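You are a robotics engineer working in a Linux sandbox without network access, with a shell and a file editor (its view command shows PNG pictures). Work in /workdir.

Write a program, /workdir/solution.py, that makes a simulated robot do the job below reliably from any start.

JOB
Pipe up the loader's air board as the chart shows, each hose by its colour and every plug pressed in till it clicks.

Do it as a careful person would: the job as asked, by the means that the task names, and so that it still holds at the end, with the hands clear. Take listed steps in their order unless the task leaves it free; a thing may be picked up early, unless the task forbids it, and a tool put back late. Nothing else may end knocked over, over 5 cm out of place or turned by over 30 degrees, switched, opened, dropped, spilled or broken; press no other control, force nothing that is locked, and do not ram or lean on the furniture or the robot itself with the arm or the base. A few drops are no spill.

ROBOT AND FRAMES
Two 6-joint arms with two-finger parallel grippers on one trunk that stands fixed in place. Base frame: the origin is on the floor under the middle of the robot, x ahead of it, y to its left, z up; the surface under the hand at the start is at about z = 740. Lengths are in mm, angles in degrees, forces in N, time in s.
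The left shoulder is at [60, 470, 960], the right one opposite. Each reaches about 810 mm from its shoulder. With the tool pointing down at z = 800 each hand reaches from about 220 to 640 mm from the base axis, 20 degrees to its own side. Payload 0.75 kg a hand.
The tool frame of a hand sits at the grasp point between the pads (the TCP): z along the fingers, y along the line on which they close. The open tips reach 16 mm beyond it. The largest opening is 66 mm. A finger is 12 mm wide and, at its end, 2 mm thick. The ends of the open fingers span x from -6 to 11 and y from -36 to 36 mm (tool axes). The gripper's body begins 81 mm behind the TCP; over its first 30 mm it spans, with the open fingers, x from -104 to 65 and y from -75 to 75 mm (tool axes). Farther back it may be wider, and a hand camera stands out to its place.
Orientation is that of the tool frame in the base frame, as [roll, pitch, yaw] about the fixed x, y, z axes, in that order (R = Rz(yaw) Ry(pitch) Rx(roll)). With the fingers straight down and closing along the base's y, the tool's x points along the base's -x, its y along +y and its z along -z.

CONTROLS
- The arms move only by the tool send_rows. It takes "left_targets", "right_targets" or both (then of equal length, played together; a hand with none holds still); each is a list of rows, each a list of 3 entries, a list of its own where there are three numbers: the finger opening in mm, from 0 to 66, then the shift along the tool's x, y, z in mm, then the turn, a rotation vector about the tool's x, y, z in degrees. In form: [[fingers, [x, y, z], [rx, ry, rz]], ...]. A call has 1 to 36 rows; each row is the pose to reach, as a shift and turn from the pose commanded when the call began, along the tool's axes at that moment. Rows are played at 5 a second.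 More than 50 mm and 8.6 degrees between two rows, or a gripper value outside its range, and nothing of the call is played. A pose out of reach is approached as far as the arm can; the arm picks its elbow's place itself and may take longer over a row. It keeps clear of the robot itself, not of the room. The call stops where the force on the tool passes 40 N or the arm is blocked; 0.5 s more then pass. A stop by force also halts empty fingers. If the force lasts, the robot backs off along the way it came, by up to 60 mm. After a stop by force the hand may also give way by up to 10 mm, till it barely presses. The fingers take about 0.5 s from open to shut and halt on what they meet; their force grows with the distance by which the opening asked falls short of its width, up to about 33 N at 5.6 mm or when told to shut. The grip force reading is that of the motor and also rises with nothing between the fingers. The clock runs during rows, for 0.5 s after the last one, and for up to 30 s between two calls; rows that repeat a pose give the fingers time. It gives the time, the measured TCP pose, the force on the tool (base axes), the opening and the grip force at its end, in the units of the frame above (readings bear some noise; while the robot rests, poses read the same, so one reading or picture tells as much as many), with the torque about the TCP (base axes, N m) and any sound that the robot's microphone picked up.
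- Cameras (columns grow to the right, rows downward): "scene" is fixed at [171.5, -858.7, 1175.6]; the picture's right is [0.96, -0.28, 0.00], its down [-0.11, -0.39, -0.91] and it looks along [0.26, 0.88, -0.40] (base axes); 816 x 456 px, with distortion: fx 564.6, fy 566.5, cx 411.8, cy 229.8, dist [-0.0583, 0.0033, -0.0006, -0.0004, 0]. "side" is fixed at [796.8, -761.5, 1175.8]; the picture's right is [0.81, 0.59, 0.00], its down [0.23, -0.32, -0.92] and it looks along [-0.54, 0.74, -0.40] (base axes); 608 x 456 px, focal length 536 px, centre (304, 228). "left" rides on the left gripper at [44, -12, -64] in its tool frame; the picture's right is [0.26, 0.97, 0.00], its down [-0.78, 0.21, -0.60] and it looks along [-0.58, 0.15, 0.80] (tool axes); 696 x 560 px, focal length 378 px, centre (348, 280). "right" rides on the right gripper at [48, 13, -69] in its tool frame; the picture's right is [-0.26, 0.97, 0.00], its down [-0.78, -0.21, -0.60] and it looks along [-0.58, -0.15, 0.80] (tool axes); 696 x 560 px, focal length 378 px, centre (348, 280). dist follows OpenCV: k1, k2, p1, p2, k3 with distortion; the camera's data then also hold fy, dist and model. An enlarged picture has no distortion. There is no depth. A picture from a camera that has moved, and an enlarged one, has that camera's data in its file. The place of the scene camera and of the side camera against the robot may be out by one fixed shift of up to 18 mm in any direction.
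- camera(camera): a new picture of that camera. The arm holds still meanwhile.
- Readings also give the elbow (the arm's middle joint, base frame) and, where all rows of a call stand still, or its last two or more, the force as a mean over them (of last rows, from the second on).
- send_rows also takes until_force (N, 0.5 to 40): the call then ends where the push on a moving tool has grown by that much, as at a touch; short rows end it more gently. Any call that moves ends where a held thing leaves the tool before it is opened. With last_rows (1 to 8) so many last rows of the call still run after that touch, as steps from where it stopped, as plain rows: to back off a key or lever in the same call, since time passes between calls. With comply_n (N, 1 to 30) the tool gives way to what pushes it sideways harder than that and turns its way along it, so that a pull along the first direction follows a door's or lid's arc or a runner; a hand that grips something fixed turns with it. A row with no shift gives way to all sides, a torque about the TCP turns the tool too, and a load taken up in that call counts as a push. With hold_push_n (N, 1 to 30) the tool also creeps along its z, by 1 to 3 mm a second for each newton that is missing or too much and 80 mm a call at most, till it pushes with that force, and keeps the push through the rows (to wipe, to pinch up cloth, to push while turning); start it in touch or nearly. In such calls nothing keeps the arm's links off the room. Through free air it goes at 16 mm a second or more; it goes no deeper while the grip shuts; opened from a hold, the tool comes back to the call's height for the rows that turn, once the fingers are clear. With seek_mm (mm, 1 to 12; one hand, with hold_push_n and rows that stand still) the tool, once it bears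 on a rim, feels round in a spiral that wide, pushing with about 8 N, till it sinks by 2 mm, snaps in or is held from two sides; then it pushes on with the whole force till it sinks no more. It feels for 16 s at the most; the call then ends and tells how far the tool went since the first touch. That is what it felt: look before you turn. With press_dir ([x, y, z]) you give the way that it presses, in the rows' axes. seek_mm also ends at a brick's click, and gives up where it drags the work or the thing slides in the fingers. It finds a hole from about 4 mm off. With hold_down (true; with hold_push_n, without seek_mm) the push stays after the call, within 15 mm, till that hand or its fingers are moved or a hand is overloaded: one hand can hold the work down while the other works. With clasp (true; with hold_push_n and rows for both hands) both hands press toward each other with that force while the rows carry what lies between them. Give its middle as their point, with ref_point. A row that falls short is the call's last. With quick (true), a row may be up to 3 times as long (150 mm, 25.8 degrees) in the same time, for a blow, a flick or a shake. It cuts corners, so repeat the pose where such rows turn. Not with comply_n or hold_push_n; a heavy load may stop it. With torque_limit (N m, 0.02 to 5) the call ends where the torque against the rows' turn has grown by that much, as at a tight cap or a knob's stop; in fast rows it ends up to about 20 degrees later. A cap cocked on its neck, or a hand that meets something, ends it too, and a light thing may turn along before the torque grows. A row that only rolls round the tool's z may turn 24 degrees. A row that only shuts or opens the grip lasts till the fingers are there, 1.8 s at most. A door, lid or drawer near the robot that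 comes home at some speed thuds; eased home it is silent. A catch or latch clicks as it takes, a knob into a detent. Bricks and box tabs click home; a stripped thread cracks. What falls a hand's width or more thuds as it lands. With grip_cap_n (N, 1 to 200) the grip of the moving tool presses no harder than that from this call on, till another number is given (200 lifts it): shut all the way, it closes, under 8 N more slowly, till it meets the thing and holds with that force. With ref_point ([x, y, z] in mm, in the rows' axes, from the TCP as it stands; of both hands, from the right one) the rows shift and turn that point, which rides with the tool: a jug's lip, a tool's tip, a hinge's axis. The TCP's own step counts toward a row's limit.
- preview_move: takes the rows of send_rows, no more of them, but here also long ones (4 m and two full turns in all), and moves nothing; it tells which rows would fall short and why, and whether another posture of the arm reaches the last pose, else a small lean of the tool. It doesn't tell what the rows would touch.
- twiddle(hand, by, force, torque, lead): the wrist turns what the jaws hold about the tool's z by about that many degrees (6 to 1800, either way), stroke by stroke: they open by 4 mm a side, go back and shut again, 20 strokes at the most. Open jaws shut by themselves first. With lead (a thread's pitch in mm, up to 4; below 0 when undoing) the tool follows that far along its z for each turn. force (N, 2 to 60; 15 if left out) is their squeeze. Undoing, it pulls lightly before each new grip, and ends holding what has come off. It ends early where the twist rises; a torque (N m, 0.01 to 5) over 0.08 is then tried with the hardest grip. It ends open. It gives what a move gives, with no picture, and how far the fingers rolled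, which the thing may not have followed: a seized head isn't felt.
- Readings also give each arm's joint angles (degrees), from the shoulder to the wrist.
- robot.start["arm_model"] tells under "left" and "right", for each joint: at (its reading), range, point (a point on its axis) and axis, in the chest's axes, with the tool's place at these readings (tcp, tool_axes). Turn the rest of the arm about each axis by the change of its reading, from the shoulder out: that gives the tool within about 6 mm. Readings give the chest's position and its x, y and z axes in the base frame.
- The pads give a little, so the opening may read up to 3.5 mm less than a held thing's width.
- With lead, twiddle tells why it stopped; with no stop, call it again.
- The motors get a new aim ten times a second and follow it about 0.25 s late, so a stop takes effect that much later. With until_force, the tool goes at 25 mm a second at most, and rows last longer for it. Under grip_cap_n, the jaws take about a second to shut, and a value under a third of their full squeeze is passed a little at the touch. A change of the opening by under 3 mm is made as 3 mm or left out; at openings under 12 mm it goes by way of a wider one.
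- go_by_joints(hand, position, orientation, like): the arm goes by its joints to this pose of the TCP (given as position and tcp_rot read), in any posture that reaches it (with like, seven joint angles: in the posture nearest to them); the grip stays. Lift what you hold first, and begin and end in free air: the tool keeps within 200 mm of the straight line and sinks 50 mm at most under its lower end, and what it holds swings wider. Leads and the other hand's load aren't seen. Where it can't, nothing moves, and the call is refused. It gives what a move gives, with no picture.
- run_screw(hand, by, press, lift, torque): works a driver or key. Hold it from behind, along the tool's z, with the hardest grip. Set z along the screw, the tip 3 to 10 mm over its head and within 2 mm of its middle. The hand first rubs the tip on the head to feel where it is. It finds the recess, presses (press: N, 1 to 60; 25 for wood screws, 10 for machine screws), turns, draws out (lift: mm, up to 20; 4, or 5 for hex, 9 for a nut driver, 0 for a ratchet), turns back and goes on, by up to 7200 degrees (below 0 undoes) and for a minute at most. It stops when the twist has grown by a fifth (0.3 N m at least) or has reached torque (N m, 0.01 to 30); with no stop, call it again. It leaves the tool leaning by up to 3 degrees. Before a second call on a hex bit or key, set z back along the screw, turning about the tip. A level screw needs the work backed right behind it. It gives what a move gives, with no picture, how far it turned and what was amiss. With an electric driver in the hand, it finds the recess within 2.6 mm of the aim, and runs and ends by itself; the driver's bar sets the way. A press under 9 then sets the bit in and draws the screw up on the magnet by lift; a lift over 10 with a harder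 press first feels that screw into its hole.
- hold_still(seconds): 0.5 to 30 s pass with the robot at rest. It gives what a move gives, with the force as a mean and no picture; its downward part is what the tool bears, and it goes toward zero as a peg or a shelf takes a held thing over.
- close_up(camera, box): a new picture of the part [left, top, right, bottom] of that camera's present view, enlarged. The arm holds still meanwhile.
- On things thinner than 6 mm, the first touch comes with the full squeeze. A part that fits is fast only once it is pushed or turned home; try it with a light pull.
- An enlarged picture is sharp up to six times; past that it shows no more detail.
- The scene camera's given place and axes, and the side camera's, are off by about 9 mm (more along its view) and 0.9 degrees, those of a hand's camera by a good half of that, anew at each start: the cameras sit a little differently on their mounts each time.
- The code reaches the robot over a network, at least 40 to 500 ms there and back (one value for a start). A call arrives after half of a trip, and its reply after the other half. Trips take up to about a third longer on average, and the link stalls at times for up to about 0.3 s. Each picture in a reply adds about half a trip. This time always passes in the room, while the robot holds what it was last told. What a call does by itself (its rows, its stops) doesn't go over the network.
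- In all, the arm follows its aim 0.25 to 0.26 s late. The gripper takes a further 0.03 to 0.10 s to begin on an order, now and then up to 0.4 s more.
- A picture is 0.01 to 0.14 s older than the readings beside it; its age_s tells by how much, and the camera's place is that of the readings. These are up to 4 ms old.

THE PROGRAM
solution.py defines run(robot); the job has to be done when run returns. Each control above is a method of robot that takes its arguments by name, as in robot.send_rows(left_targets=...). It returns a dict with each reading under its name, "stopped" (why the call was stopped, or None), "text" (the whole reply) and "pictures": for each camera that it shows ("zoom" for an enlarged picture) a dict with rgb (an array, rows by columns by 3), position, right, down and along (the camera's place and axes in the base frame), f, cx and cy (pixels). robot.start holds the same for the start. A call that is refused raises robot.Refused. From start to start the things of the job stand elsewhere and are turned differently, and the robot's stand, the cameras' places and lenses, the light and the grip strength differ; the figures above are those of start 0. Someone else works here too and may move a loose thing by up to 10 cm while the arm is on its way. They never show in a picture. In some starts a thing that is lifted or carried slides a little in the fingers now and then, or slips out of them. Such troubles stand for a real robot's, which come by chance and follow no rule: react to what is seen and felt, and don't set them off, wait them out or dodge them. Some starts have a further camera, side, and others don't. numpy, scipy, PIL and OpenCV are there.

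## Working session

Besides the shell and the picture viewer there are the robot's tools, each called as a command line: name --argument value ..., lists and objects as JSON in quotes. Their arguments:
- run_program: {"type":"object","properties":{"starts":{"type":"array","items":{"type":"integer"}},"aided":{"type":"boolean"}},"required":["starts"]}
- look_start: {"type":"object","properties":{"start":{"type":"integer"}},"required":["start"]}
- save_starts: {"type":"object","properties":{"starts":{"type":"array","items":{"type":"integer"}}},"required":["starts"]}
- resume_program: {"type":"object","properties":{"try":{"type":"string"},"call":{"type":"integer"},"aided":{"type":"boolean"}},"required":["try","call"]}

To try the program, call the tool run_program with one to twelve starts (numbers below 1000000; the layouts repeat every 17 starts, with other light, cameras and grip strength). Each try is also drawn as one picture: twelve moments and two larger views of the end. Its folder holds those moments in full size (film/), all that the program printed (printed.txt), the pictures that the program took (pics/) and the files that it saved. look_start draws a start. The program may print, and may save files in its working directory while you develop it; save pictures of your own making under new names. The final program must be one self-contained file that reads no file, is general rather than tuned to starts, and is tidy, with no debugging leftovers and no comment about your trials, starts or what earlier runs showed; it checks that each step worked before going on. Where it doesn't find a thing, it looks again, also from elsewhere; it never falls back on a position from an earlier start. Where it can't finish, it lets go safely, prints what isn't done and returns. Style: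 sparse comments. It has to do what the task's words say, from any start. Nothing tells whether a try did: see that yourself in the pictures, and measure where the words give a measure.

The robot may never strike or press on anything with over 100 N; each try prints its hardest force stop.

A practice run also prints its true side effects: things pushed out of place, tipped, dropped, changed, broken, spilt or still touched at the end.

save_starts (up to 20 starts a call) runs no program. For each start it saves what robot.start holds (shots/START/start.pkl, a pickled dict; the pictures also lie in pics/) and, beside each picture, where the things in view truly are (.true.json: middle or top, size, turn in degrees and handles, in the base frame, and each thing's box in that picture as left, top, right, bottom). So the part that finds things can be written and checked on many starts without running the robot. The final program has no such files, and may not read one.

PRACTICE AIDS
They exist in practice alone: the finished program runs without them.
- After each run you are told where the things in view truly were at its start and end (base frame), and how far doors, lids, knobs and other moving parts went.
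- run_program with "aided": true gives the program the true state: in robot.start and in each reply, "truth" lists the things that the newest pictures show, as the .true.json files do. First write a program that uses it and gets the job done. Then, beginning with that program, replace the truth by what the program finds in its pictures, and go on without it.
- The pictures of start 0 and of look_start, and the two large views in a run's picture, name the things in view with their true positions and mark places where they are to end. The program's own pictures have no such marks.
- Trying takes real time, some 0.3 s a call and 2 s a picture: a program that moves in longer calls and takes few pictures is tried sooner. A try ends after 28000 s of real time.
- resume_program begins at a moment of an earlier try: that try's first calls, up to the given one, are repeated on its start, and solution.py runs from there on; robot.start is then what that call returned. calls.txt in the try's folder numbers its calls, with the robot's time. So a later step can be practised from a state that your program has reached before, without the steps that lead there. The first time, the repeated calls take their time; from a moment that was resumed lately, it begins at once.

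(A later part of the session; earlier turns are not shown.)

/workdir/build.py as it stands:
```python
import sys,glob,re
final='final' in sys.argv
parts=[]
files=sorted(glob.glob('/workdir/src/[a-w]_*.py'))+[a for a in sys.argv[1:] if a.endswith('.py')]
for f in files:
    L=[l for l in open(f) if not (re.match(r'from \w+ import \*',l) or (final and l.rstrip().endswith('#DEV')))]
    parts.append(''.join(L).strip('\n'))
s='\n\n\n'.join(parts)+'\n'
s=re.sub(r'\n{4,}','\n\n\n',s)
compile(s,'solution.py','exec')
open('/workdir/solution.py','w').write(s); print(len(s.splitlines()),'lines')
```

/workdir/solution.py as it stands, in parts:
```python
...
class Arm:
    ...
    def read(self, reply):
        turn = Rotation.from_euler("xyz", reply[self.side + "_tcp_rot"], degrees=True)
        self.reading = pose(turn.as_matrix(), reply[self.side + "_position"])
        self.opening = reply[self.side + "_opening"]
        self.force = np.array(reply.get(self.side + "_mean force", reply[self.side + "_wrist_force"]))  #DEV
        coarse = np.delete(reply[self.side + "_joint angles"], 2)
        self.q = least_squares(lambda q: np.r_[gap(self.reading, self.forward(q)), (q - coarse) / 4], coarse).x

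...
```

run_program --starts '[1716,62,3411,3412,3416,3403,3404,3405,3414,3415,3400,3408]'

```text
start 1716: the program ran to its end; ended at 1148 s after 553 calls; force stops 0; side effects: none; picture: runs/030_start1716/film.png
truly, at the start (base frame, mm): blue air hose middle [311.0, 18.0, 744.0]; blue hose plug middle [386.0, 94.0, 747.0], turned -71.0 degrees; blue hose plug middle [416.0, 3.0, 747.0], turned -71.0 degrees; black air hose middle [284.0, 182.0, 744.0]; black hose plug middle [365.0, 249.0, 747.0], turned -77.0 degrees; black hose plug middle [386.0, 155.0, 747.0], turned -77.0 degrees; red air hose middle [378.0, -281.0, 744.0]; red hose plug middle [452.0, -205.0, 747.0], turned -71.0 degrees; red hose plug middle [483.0, -296.0, 747.0], turned -71.0 degrees; green air hose middle [295.0, -455.0, 744.0]; green hose plug middle [365.0, -375.0, 747.0], turned -68.0 degrees; green hose plug middle [401.0, -463.0, 747.0], turned -68.0 degrees; yellow air hose middle [360.0, -140.0, 744.0]; yellow hose plug middle [424.0, -55.0, 747.0], turned -64.0 degrees; yellow hose plug middle [466.0, -142.0, 747.0], turned -64.0 degrees
truly, at the end (base frame, mm): blue air hose middle [591.0, 77.0, 891.0]; blue hose plug middle [585.0, -9.0, 804.0], turned 47.0 degrees; blue hose plug middle [585.0, 169.0, 804.0], turned 44.0 degrees; black air hose middle [583.0, 10.0, 896.0]; black hose plug middle [585.0, -55.0, 804.0], turned 50.0 degrees; black hose plug middle [585.0, 75.0, 804.0], turned 56.0 degrees; red air hose middle [595.0, -201.0, 885.0]; red hose plug middle [585.0, -304.0, 804.0], turned 132.0 degrees; red hose plug middle [585.0, -100.0, 804.0], turned 118.0 degrees; green air hose middle [574.0, -209.0, 891.0]; green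 hose plug middle [584.0, -145.0, 804.0], turned 51.0 degrees; green hose plug middle [585.0, -260.0, 804.0], turned 50.0 degrees; yellow air hose middle [588.0, -283.0, 889.0]; yellow hose plug middle [585.0, -380.0, 804.0], turned 127.0 degrees; yellow hose plug middle [585.0, -190.0, 804.0], turned 119.0 degrees
open: []

start 62: the program ran to its end; ended at 1164 s after 566 calls; force stops 0; side effects: none; picture: runs/030_start62/film.png
truly, at the start (base frame, mm): blue air hose middle [271.0, 155.0, 744.0]; blue hose plug middle [376.0, 171.0, 747.0], turned -108.0 degrees; blue hose plug middle [345.0, 80.0, 747.0], turned -108.0 degrees; black air hose middle [261.0, 263.0, 744.0]; black hose plug middle [345.0, 328.0, 747.0], turned -79.0 degrees; black hose plug middle [363.0, 234.0, 747.0], turned -79.0 degrees; red air hose middle [281.0, -164.0, 744.0]; red hose plug middle [386.0, -149.0, 747.0], turned -109.0 degrees; red hose plug middle [355.0, -240.0, 747.0], turned -109.0 degrees; green air hose middle [244.0, -342.0, 744.0]; green hose plug middle [333.0, -285.0, 747.0], turned -84.0 degrees; green hose plug middle [343.0, -380.0, 747.0], turned -84.0 degrees; yellow air hose middle [310.0, -37.0, 744.0]; yellow hose plug middle [390.0, 34.0, 747.0], turned -75.0 degrees; yellow hose plug middle [414.0, -59.0, 747.0], turned -75.0 degrees
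truly, at the end (base frame, mm): blue air hose middle [544.0, 129.0, 887.0]; blue hose plug middle [535.0, 220.0, 804.0], turned 130.0 degrees; blue hose plug middle [535.0, 40.0, 804.0], turned 119.0 degrees; black air hose middle [531.0, 62.0, 896.0]; black hose plug middle [535.0, -5.0, 804.0], turned 53.0 degrees; black hose plug middle [535.0, 125.0, 804.0], turned 58.0 degrees; red air hose middle [541.0, -151.0, 886.0]; red hose plug middle [535.0, -254.0, 804.0], turned 130.0 degrees; red hose plug middle [535.0, -50.0, 804.0], turned 110.0 degrees; green air hose middle [536.0, -153.0, 897.0]; green hose plug middle [535.0, -210.0, 804.0], turned 77.0 degrees; green hose plug middle [535.0, -95.0, 804.0], turned 94.0 degrees; yellow air hose middle [542.0, -236.0, 889.0]; yellow hose plug middle [535.0, -330.0, 804.0], turned 57.0 degrees; yellow hose plug middle [535.0, -140.0, 804.0], turned 54.0 degrees
open: []

start 3411: the program ran to its end; ended at 1213 s after 615 calls; force stops 0; side effects: none; picture: runs/030_start3411/film.png
truly, at the start (base frame, mm): blue air hose middle [271.0, 155.0, 744.0]; blue hose plug middle [376.0, 171.0, 747.0], turned -108.0 degrees; blue hose plug middle [345.0, 80.0, 747.0], turned -108.0 degrees; black air hose middle [261.0, 263.0, 744.0]; black hose plug middle [345.0, 328.0, 747.0], turned -79.0 degrees; black hose plug middle [363.0, 234.0, 747.0], turned -79.0 degrees; red air hose middle [281.0, -164.0, 744.0]; red hose plug middle [386.0, -149.0, 747.0], turned -109.0 degrees; red hose plug middle [355.0, -240.0, 747.0], turned -109.0 degrees; green air hose middle [244.0, -342.0, 744.0]; green hose plug middle [333.0, -285.0, 747.0], turned -84.0 degrees; green hose plug middle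 [343.0, -380.0, 747.0], turned -84.0 degrees; yellow air hose middle [310.0, -36.0, 744.0]; yellow hose plug middle [390.0, 34.0, 747.0], turned -75.0 degrees; yellow hose plug middle [414.0, -59.0, 747.0], turned -75.0 degrees
truly, at the end (base frame, mm): blue air hose middle [544.0, 129.0, 887.0]; blue hose plug middle [535.0, 220.0, 804.0], turned 131.0 degrees; blue hose plug middle [535.0, 40.0, 804.0], turned 136.0 degrees; black air hose middle [532.0, 61.0, 896.0]; black hose plug middle [535.0, -5.0, 804.0], turned 55.0 degrees; black hose plug middle [535.0, 125.0, 804.0], turned 56.0 degrees; red air hose middle [539.0, -151.0, 887.0]; red hose plug middle [535.0, -254.0, 805.0], turned 119.0 degrees; red hose plug middle [535.0, -51.0, 804.0], turned 130.0 degrees; green air hose middle [518.0, -165.0, 886.0]; green hose plug middle [534.0, -95.0, 804.0], turned 60.0 degrees; green hose plug middle [535.0, -210.0, 804.0], turned 57.0 degrees; yellow air hose middle [542.0, -234.0, 889.0]; yellow hose plug middle [535.0, -329.0, 804.0], turned 52.0 degrees; yellow hose plug middle [535.0, -140.0, 804.0], turned 55.0 degrees
open: []

start 3412: the program ran to its end; ended at 1299 s after 617 calls; force stops 0; side effects: none; picture: runs/030_start3412/film.png
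truly, at the start (base frame, mm): blue air hose middle [270.0, -21.0, 744.0]; blue hose plug middle [351.0, 48.0, 747.0], turned -75.0 degrees; blue hose plug middle [372.0, -40.0, 747.0], turned -73.0 degrees; black air hose middle [238.0, 116.0, 744.0]; black hose plug middle [314.0, 189.0, 747.0], turned -73.0 degrees; black hose plug middle [342.0, 98.0, 747.0], turned -73.0 degrees; red air hose middle [290.0, -313.0, 744.0]; red hose plug middle [366.0, -240.0, 747.0], turned -73.0 degrees; red hose plug middle [394.0, -332.0, 747.0], turned -73.0 degrees; green air hose middle [236.0, -424.0, 744.0]; green hose plug middle [340.0, -407.0, 747.0], turned -108.0 degrees; green hose plug middle [311.0, -499.0, 747.0], turned -107.0 degrees; yellow air hose middle [303.0, -46.0, 746.0]; yellow hose plug middle [409.0, -17.0, 747.0], turned -102.0 degrees; yellow hose plug middle [378.0, -129.0, 748.0], turned -112.0 degrees
truly, at the end (base frame, mm): blue air hose middle [540.0, 31.0, 891.0]; blue hose plug middle [535.0, -60.0, 804.0], turned 125.0 degrees; blue hose plug middle [535.0, 120.0, 804.0], turned 114.0 degrees; black air hose middle [536.0, -41.0, 896.0]; black hose plug middle [535.0, -105.0, 804.0], turned 73.0 degrees; black hose plug middle [535.0, 25.0, 804.0], turned 67.0 degrees; red air hose middle [540.0, -253.0, 886.0]; red hose plug middle [535.0, -354.0, 804.0], turned 72.0 degrees; red hose plug middle [535.0, -150.0, 804.0], turned 47.0 degrees; green air hose middle [533.0, -253.0, 897.0]; green hose plug middle [535.0, -310.0, 804.0], turned 90.0 degrees; green hose plug middle [535.0, -195.0, 804.0], turned 103.0 degrees; yellow air hose middle [544.0, -332.0, 888.0]; yellow hose plug middle [535.0, -430.0, 804.0], turned 132.0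 degrees; yellow hose plug middle [535.0, -240.0, 804.0], turned 118.0 degrees
open: []

start 3416: the program ran to its end; ended at 1071 s after 538 calls; force stops 0; side effects: none; picture: runs/030_start3416/film.png
truly, at the start (base frame, mm): blue air hose middle [311.0, 18.0, 744.0]; blue hose plug middle [386.0, 94.0, 747.0], turned -72.0 degrees; blue hose plug middle [416.0, 3.0, 747.0], turned -71.0 degrees; black air hose middle [284.0, 181.0, 744.0]; black hose plug middle [365.0, 249.0, 747.0], turned -77.0 degrees; black hose plug middle [386.0, 155.0, 747.0], turned -77.0 degrees; red air hose middle [378.0, -281.0, 744.0]; red hose plug middle [452.0, -206.0, 747.0], turned -71.0 degrees; red hose plug middle [483.0, -296.0, 747.0], turned -71.0 degrees; green air hose middle [295.0, -455.0, 744.0]; green hose plug middle [364.0, -375.0, 747.0], turned -68.0 degrees; green hose plug middle [401.0, -463.0, 747.0], turned -68.0 degrees; yellow air hose middle [360.0, -140.0, 744.0]; yellow hose plug middle [424.0, -56.0, 747.0], turned -64.0 degrees; yellow hose plug middle [466.0, -142.0, 747.0], turned -64.0 degrees
truly, at the end (base frame, mm): blue air hose middle [592.0, 77.0, 890.0]; blue hose plug middle [585.0, -10.0, 804.0], turned 47.0 degrees; blue hose plug middle [585.0, 169.0, 804.0], turned 43.0 degrees; black air hose middle [583.0, 10.0, 896.0]; black hose plug middle [585.0, -55.0, 804.0], turned 52.0 degrees; black hose plug middle [585.0, 75.0, 804.0], turned 54.0 degrees; red air hose middle [596.0, -201.0, 885.0]; red hose plug middle [585.0, -305.0, 804.0], turned 131.0 degrees; red hose plug middle [585.0, -100.0, 804.0], turned 109.0 degrees; green air hose middle [575.0, -209.0, 891.0]; green hose plug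 middle [584.0, -145.0, 804.0], turned 48.0 degrees; green hose plug middle [585.0, -260.0, 804.0], turned 50.0 degrees; yellow air hose middle [588.0, -283.0, 889.0]; yellow hose plug middle [585.0, -380.0, 804.0], turned 134.0 degrees; yellow hose plug middle [585.0, -190.0, 804.0], turned 120.0 degrees
open: []

start 3403: the program ran to its end; ended at 1164 s after 569 calls; force stops 0; side effects: none; picture: runs/030_start3403/film.png
truly, at the start (base frame, mm): blue air hose middle [240.0, 28.0, 746.0]; blue hose plug middle [345.0, 50.0, 747.0], turned -105.0 degrees; blue hose plug middle [318.0, -44.0, 748.0], turned -106.0 degrees; black air hose middle [321.0, 299.0, 744.0]; black hose plug middle [424.0, 323.0, 747.0], turned -104.0 degrees; black hose plug middle [401.0, 230.0, 747.0], turned -103.0 degrees; red air hose middle [321.0, -92.0, 751.0]; red hose plug middle [420.0, -63.0, 747.0], turned -100.0 degrees; red hose plug middle [404.0, -158.0, 748.0], turned -100.0 degrees; green air hose middle [271.0, -239.0, 744.0]; green hose plug middle [367.0, -194.0, 747.0], turned -91.0 degrees; green hose plug middle [365.0, -290.0, 747.0], turned -91.0 degrees; yellow air hose middle [295.0, -71.0, 744.0]; yellow hose plug middle [390.0, -23.0, 747.0], turned -91.0 degrees; yellow hose plug middle [389.0, -119.0, 747.0], turned -90.0 degrees; hose chart middle [752.0, -173.0, 873.0], turned -84.0 degrees
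truly, at the end (base frame, mm): blue air hose middle [538.0, 131.0, 886.0]; blue hose plug middle [535.0, 220.0, 804.0], turned 112.0 degrees; blue hose plug middle [535.0, 40.0, 804.0], turned 114.0 degrees; black air hose middle [534.0, 66.0, 889.0]; black hose plug middle [535.0, 125.0, 804.0], turned 109.0 degrees; black hose plug middle [535.0, -4.0, 804.0], turned 104.0 degrees; red air hose middle [540.0, -153.0, 886.0]; red hose plug middle [535.0, -254.0, 804.0], turned 126.0 degrees; red hose plug middle [535.0, -50.0, 804.0], turned 115.0 degrees; green air hose middle [536.0, -132.0, 877.0]; green hose plug middle [535.0, -96.0, 804.0], turned 110.0 degrees; green hose plug middle [535.0, -209.0, 804.0], turned 107.0 degrees; yellow air hose middle [534.0, -232.0, 889.0]; yellow hose plug middle [535.0, -329.0, 804.0], turned 124.0 degrees; yellow hose plug middle [535.0, -140.0, 804.0], turned 110.0 degrees
Setback: row 7 (left hand): the held thing left the tool; the command.
open: []

start 3404: the program ran to its end; ended at 1200 s after 550 calls; force stops 0; side effects: none; picture: runs/030_start3404/film.png
truly, at the start (base frame, mm): blue air hose middle [343.0, 147.0, 747.0]; blue hose plug middle [437.0, 98.0, 748.0], turned -145.0 degrees; blue hose plug middle [358.0, 42.0, 747.0], turned -145.0 degrees; black air hose middle [359.0, 160.0, 744.0]; black hose plug middle [421.0, 246.0, 747.0], turned -62.0 degrees; black hose plug middle [465.0, 160.0, 747.0], turned -62.0 degrees; red air hose middle [304.0, -246.0, 744.0]; red hose plug middle [384.0, -176.0, 747.0], turned -76.0 degrees; red hose plug middle [407.0, -269.0, 747.0], turned -76.0 degrees; green air hose middle [334.0, -447.0, 744.0]; green hose plug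 middle [433.0, -410.0, 747.0], turned -96.0 degrees; green hose plug middle [422.0, -505.0, 747.0], turned -96.0 degrees; yellow air hose middle [385.0, -86.0, 744.0]; yellow hose plug middle [484.0, -51.0, 747.0], turned -98.0 degrees; yellow hose plug middle [472.0, -146.0, 747.0], turned -98.0 degrees
truly, at the end (base frame, mm): blue air hose middle [591.0, 78.0, 891.0]; blue hose plug middle [585.0, -9.0, 804.0], turned 51.0 degrees; blue hose plug middle [585.0, 169.0, 804.0], turned 39.0 degrees; black air hose middle [582.0, 10.0, 896.0]; black hose plug middle [585.0, -55.0, 804.0], turned 55.0 degrees; black hose plug middle [585.0, 75.0, 804.0], turned 51.0 degrees; red air hose middle [583.0, -201.0, 886.0]; red hose plug middle [585.0, -304.0, 804.0], turned 129.0 degrees; red hose plug middle [585.0, -100.0, 804.0], turned 115.0 degrees; green air hose middle [587.0, -203.0, 897.0]; green hose plug middle [585.0, -260.0, 804.0], turned 122.0 degrees; green hose plug middle [585.0, -145.0, 804.0], turned 122.0 degrees; yellow air hose middle [594.0, -284.0, 889.0]; yellow hose plug middle [585.0, -380.0, 804.0], turned 127.0 degrees; yellow hose plug middle [585.0, -191.0, 804.0], turned 116.0 degrees
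open: []

start 3405: the program ran to its end; ended at 1055 s after 529 calls; force stops 0; side effects: none; picture: runs/030_start3405/film.png
truly, at the start (base frame, mm): blue air hose middle [294.0, 74.0, 744.0]; blue hose plug middle [400.0, 83.0, 747.0], turned -113.0 degrees; blue hose plug middle [363.0, -6.0, 747.0], turned -112.0 degrees; black air hose middle [370.0, 138.0, 744.0]; black hose plug middle [446.0, 187.0, 747.0], turned -71.0 degrees; black hose plug middle [477.0, 96.0, 747.0], turned -71.0 degrees; red air hose middle [321.0, -283.0, 748.0]; red hose plug middle [373.0, -197.0, 747.0], turned -58.0 degrees; red hose plug middle [419.0, -254.0, 748.0], turned -47.0 degrees; green air hose middle [311.0, -342.0, 744.0]; green hose plug middle [417.0, -348.0, 747.0], turned -120.0 degrees; green hose plug middle [369.0, -431.0, 747.0], turned -120.0 degrees; yellow air hose middle [346.0, -76.0, 744.0]; yellow hose plug middle [447.0, -43.0, 747.0], turned -99.0 degrees; yellow hose plug middle [432.0, -138.0, 747.0], turned -99.0 degrees
truly, at the end (base frame, mm): blue air hose middle [583.0, 78.0, 891.0]; blue hose plug middle [585.0, -10.0, 804.0], turned 43.0 degrees; blue hose plug middle [585.0, 170.0, 804.0], turned 46.0 degrees; black air hose middle [576.0, -11.0, 890.0]; black hose plug middle [585.0, -55.0, 804.0], turned 41.0 degrees; black hose plug middle [585.0, 75.0, 804.0], turned 39.0 degrees; red air hose middle [583.0, -201.0, 886.0]; red hose plug middle [585.0, -304.0, 804.0], turned 130.0 degrees; red hose plug middle [585.0, -100.0, 804.0], turned 126.0 degrees; green air hose middle [587.0, -203.0, 897.0]; green hose plug middle [585.0, -260.0, 804.0], turned 122.0 degrees; green hose plug middle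 [585.0, -145.0, 804.0], turned 117.0 degrees; yellow air hose middle [594.0, -282.0, 889.0]; yellow hose plug middle [585.0, -379.0, 804.0], turned 132.0 degrees; yellow hose plug middle [585.0, -190.0, 804.0], turned 106.0 degrees
open: []

start 3414: the program ran to its end; ended at 1250 s after 564 calls; force stops 0; side effects: none; picture: runs/030_start3414/film.png
truly, at the start (base frame, mm): blue air hose middle [308.0, -46.0, 746.0]; blue hose plug middle [361.0, 43.0, 747.0], turned -59.0 degrees; blue hose plug middle [415.0, -32.0, 748.0], turned -57.0 degrees; black air hose middle [278.0, 256.0, 744.0]; black hose plug middle [354.0, 330.0, 747.0], turned -73.0 degrees; black hose plug middle [383.0, 238.0, 747.0], turned -73.0 degrees; red air hose middle [304.0, -185.0, 744.0]; red hose plug middle [408.0, -169.0, 747.0], turned -108.0 degrees; red hose plug middle [378.0, -260.0, 747.0], turned -108.0 degrees; green air hose middle [333.0, -387.0, 744.0]; green hose plug middle [433.0, -351.0, 747.0], turned -97.0 degrees; green hose plug middle [421.0, -447.0, 747.0], turned -97.0 degrees; yellow air hose middle [317.0, -46.0, 746.0]; yellow hose plug middle [419.0, -9.0, 748.0], turned -96.0 degrees; yellow hose plug middle [403.0, -104.0, 747.0], turned -96.0 degrees
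truly, at the end (base frame, mm): blue air hose middle [538.0, 128.0, 891.0]; blue hose plug middle [534.0, 40.0, 804.0], turned 71.0 degrees; blue hose plug middle [535.0, 220.0, 804.0], turned 36.0 degrees; black air hose middle [536.0, 59.0, 896.0]; black hose plug middle [534.0, -5.0, 804.0], turned 48.0 degrees; black hose plug middle [535.0, 125.0, 804.0], turned 45.0 degrees; red air hose middle [537.0, -150.0, 886.0]; red hose plug middle [535.0, -254.0, 804.0], turned 133.0 degrees; red hose plug middle [535.0, -50.0, 804.0], turned 105.0 degrees; green air hose middle [543.0, -151.0, 897.0]; green hose plug middle [535.0, -210.0, 804.0], turned 119.0 degrees; green hose plug middle [535.0, -95.0, 804.0], turned 125.0 degrees; yellow air hose middle [537.0, -233.0, 889.0]; yellow hose plug middle [535.0, -330.0, 804.0], turned 116.0 degrees; yellow hose plug middle [535.0, -140.0, 804.0], turned 116.0 degrees
open: []

start 3415: the program ran to its end; ended at 1038 s after 568 calls; force stops 0; side effects: none; picture: runs/030_start3415/film.png
truly, at the start (base frame, mm): blue air hose middle [317.0, 91.0, 744.0]; blue hose plug middle [422.0, 104.0, 747.0], turned -110.0 degrees; blue hose plug middle [390.0, 14.0, 747.0], turned -110.0 degrees; black air hose middle [288.0, 249.0, 744.0]; black hose plug middle [393.0, 256.0, 747.0], turned -113.0 degrees; black hose plug middle [356.0, 168.0, 747.0], turned -113.0 degrees; red air hose middle [313.0, -233.0, 746.0]; red hose plug middle [411.0, -209.0, 747.0], turned -105.0 degrees; red hose plug middle [400.0, -291.0, 748.0], turned -97.0 degrees; green air hose middle [351.0, -293.0, 744.0]; green hose plug middle [456.0, -284.0, 747.0], turned -112.0 degrees; green hose plug middle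 [420.0, -373.0, 747.0], turned -112.0 degrees; yellow air hose middle [347.0, -57.0, 744.0]; yellow hose plug middle [453.0, -56.0, 747.0], turned -116.0 degrees; yellow hose plug middle [410.0, -142.0, 747.0], turned -116.0 degrees
truly, at the end (base frame, mm): blue air hose middle [592.0, 77.0, 890.0]; blue hose plug middle [585.0, -10.0, 804.0], turned 48.0 degrees; blue hose plug middle [585.0, 170.0, 804.0], turned 47.0 degrees; black air hose middle [584.0, 10.0, 896.0]; black hose plug middle [585.0, -55.0, 804.0], turned 50.0 degrees; black hose plug middle [585.0, 75.0, 804.0], turned 58.0 degrees; red air hose middle [588.0, -201.0, 886.0]; red hose plug middle [585.0, -304.0, 804.0], turned 128.0 degrees; red hose plug middle [585.0, -101.0, 804.0], turned 132.0 degrees; green air hose middle [566.0, -216.0, 885.0]; green hose plug middle [584.0, -145.0, 804.0], turned 61.0 degrees; green hose plug middle [585.0, -260.0, 804.0], turned 60.0 degrees; yellow air hose middle [595.0, -283.0, 889.0]; yellow hose plug middle [585.0, -379.0, 804.0], turned 125.0 degrees; yellow hose plug middle [585.0, -191.0, 804.0], turned 110.0 degrees
open: []

start 3400: the program ran to its end; ended at 1091 s after 572 calls; force stops 0; side effects: none; picture: runs/030_start3400/film.png
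truly, at the start (base frame, mm): blue air hose middle [335.0, 99.0, 744.0]; blue hose plug middle [431.0, 144.0, 747.0], turned -92.0 degrees; blue hose plug middle [428.0, 48.0, 747.0], turned -92.0 degrees; black air hose middle [330.0, 271.0, 744.0]; black hose plug middle [426.0, 318.0, 747.0], turned -91.0 degrees; black hose plug middle [424.0, 221.0, 747.0], turned -91.0 degrees; red air hose middle [249.0, -238.0, 744.0]; red hose plug middle [291.0, -141.0, 748.0], turned -51.0 degrees; red hose plug middle [352.0, -215.0, 747.0], turned -51.0 degrees; green air hose middle [334.0, -367.0, 744.0]; green hose plug middle [430.0, -323.0, 747.0], turned -92.0 degrees; green hose plug middle [426.0, -419.0, 747.0], turned -92.0 degrees; yellow air hose middle [344.0, -117.0, 744.0]; yellow hose plug middle [430.0, -105.0, 747.0], turned -94.0 degrees; yellow hose plug middle [424.0, -200.0, 747.0], turned -94.0 degrees
truly, at the end (base frame, mm): blue air hose middle [542.0, 127.0, 890.0]; blue hose plug middle [535.0, 40.0, 804.0], turned 55.0 degrees; blue hose plug middle [535.0, 220.0, 804.0], turned 54.0 degrees; black air hose middle [534.0, 60.0, 896.0]; black hose plug middle [535.0, -5.0, 804.0], turned 67.0 degrees; black hose plug middle [535.0, 125.0, 804.0], turned 49.0 degrees; red air hose middle [534.0, -153.0, 886.0]; red hose plug middle [535.0, -255.0, 804.0], turned 80.0 degrees; red hose plug middle [535.0, -50.0, 804.0], turned 88.0 degrees; green air hose middle [543.0, -152.0, 897.0]; green hose plug middle [535.0, -210.0, 804.0], turned 118.0 degrees; green hose plug middle [535.0, -95.0, 804.0], turned 121.0 degrees; yellow air hose middle [552.0, -246.0, 883.0]; yellow hose plug middle [535.0, -330.0, 804.0], turned 130.0 degrees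; yellow hose plug middle [535.0, -140.0, 804.0], turned 137.0 degrees
open: []

start 3408: the program ran to its end; ended at 954 s after 521 calls; force stops 0; side effects: none; picture: runs/030_start3408/film.png
truly, at the start (base frame, mm): blue air hose middle [255.0, 38.0, 745.0]; blue hose plug middle [353.0, 76.0, 747.0], turned -95.0 degrees; blue hose plug middle [345.0, -15.0, 748.0], turned -93.0 degrees; black air hose middle [317.0, 130.0, 744.0]; black hose plug middle [392.0, 197.0, 747.0], turned -70.0 degrees; black hose plug middle [425.0, 107.0, 747.0], turned -70.0 degrees; red air hose middle [243.0, -217.0, 744.0]; red hose plug middle [323.0, -148.0, 747.0], turned -76.0 degrees; red hose plug middle [347.0, -241.0, 747.0], turned -76.0 degrees; green air hose middle [329.0, -411.0, 744.0]; green hose plug middle [430.0, -376.0, 747.0], turned -98.0 degrees; green hose plug middle [416.0, -472.0, 747.0], turned -98.0 degrees; yellow air hose middle [342.0, -47.0, 744.0]; yellow hose plug middle [438.0, 0.0, 747.0], turned -91.0 degrees; yellow hose plug middle [436.0, -96.0, 747.0], turned -91.0 degrees
truly, at the end (base frame, mm): blue air hose middle [536.0, 132.0, 887.0]; blue hose plug middle [535.0, 220.0, 804.0], turned 121.0 degrees; blue hose plug middle [535.0, 40.0, 804.0], turned 116.0 degrees; black air hose middle [532.0, 51.0, 896.0]; black hose plug middle [534.0, -5.0, 804.0], turned 77.0 degrees; black hose plug middle [535.0, 125.0, 804.0], turned 33.0 degrees; red air hose middle [533.0, -152.0, 886.0]; red hose plug middle [535.0, -254.0, 804.0], turned 80.0 degrees; red hose plug middle [535.0, -50.0, 804.0], turned 92.0 degrees; green air hose middle [541.0, -152.0, 897.0]; green hose plug middle [535.0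, -210.0, 804.0], turned 125.0 degrees; green hose plug middle [535.0, -95.0, 804.0], turned 112.0 degrees; yellow air hose middle [539.0, -233.0, 890.0]; yellow hose plug middle [535.0, -329.0, 804.0], turned 131.0 degrees; yellow hose plug middle [535.0, -140.0, 804.0], turned 107.0 degrees
open: []
```

```bash
cd /workdir && cp solution.py solution_dev_backup.py && python3 build.py final && python3 lint.py; wc -l solution.py; grep -n "DEV\|dbg\|pickle\|open(" solution.py | head; python3 -c "import ast;ast.parse(open('solution.py').read())"
```

```text
1537 lines
overhead unused local {'self'}
lock_on unused local {'self'}
push unused local {'self'}
let_go unused local {'self'}
undefined set()
[]
1537 solution.py
```

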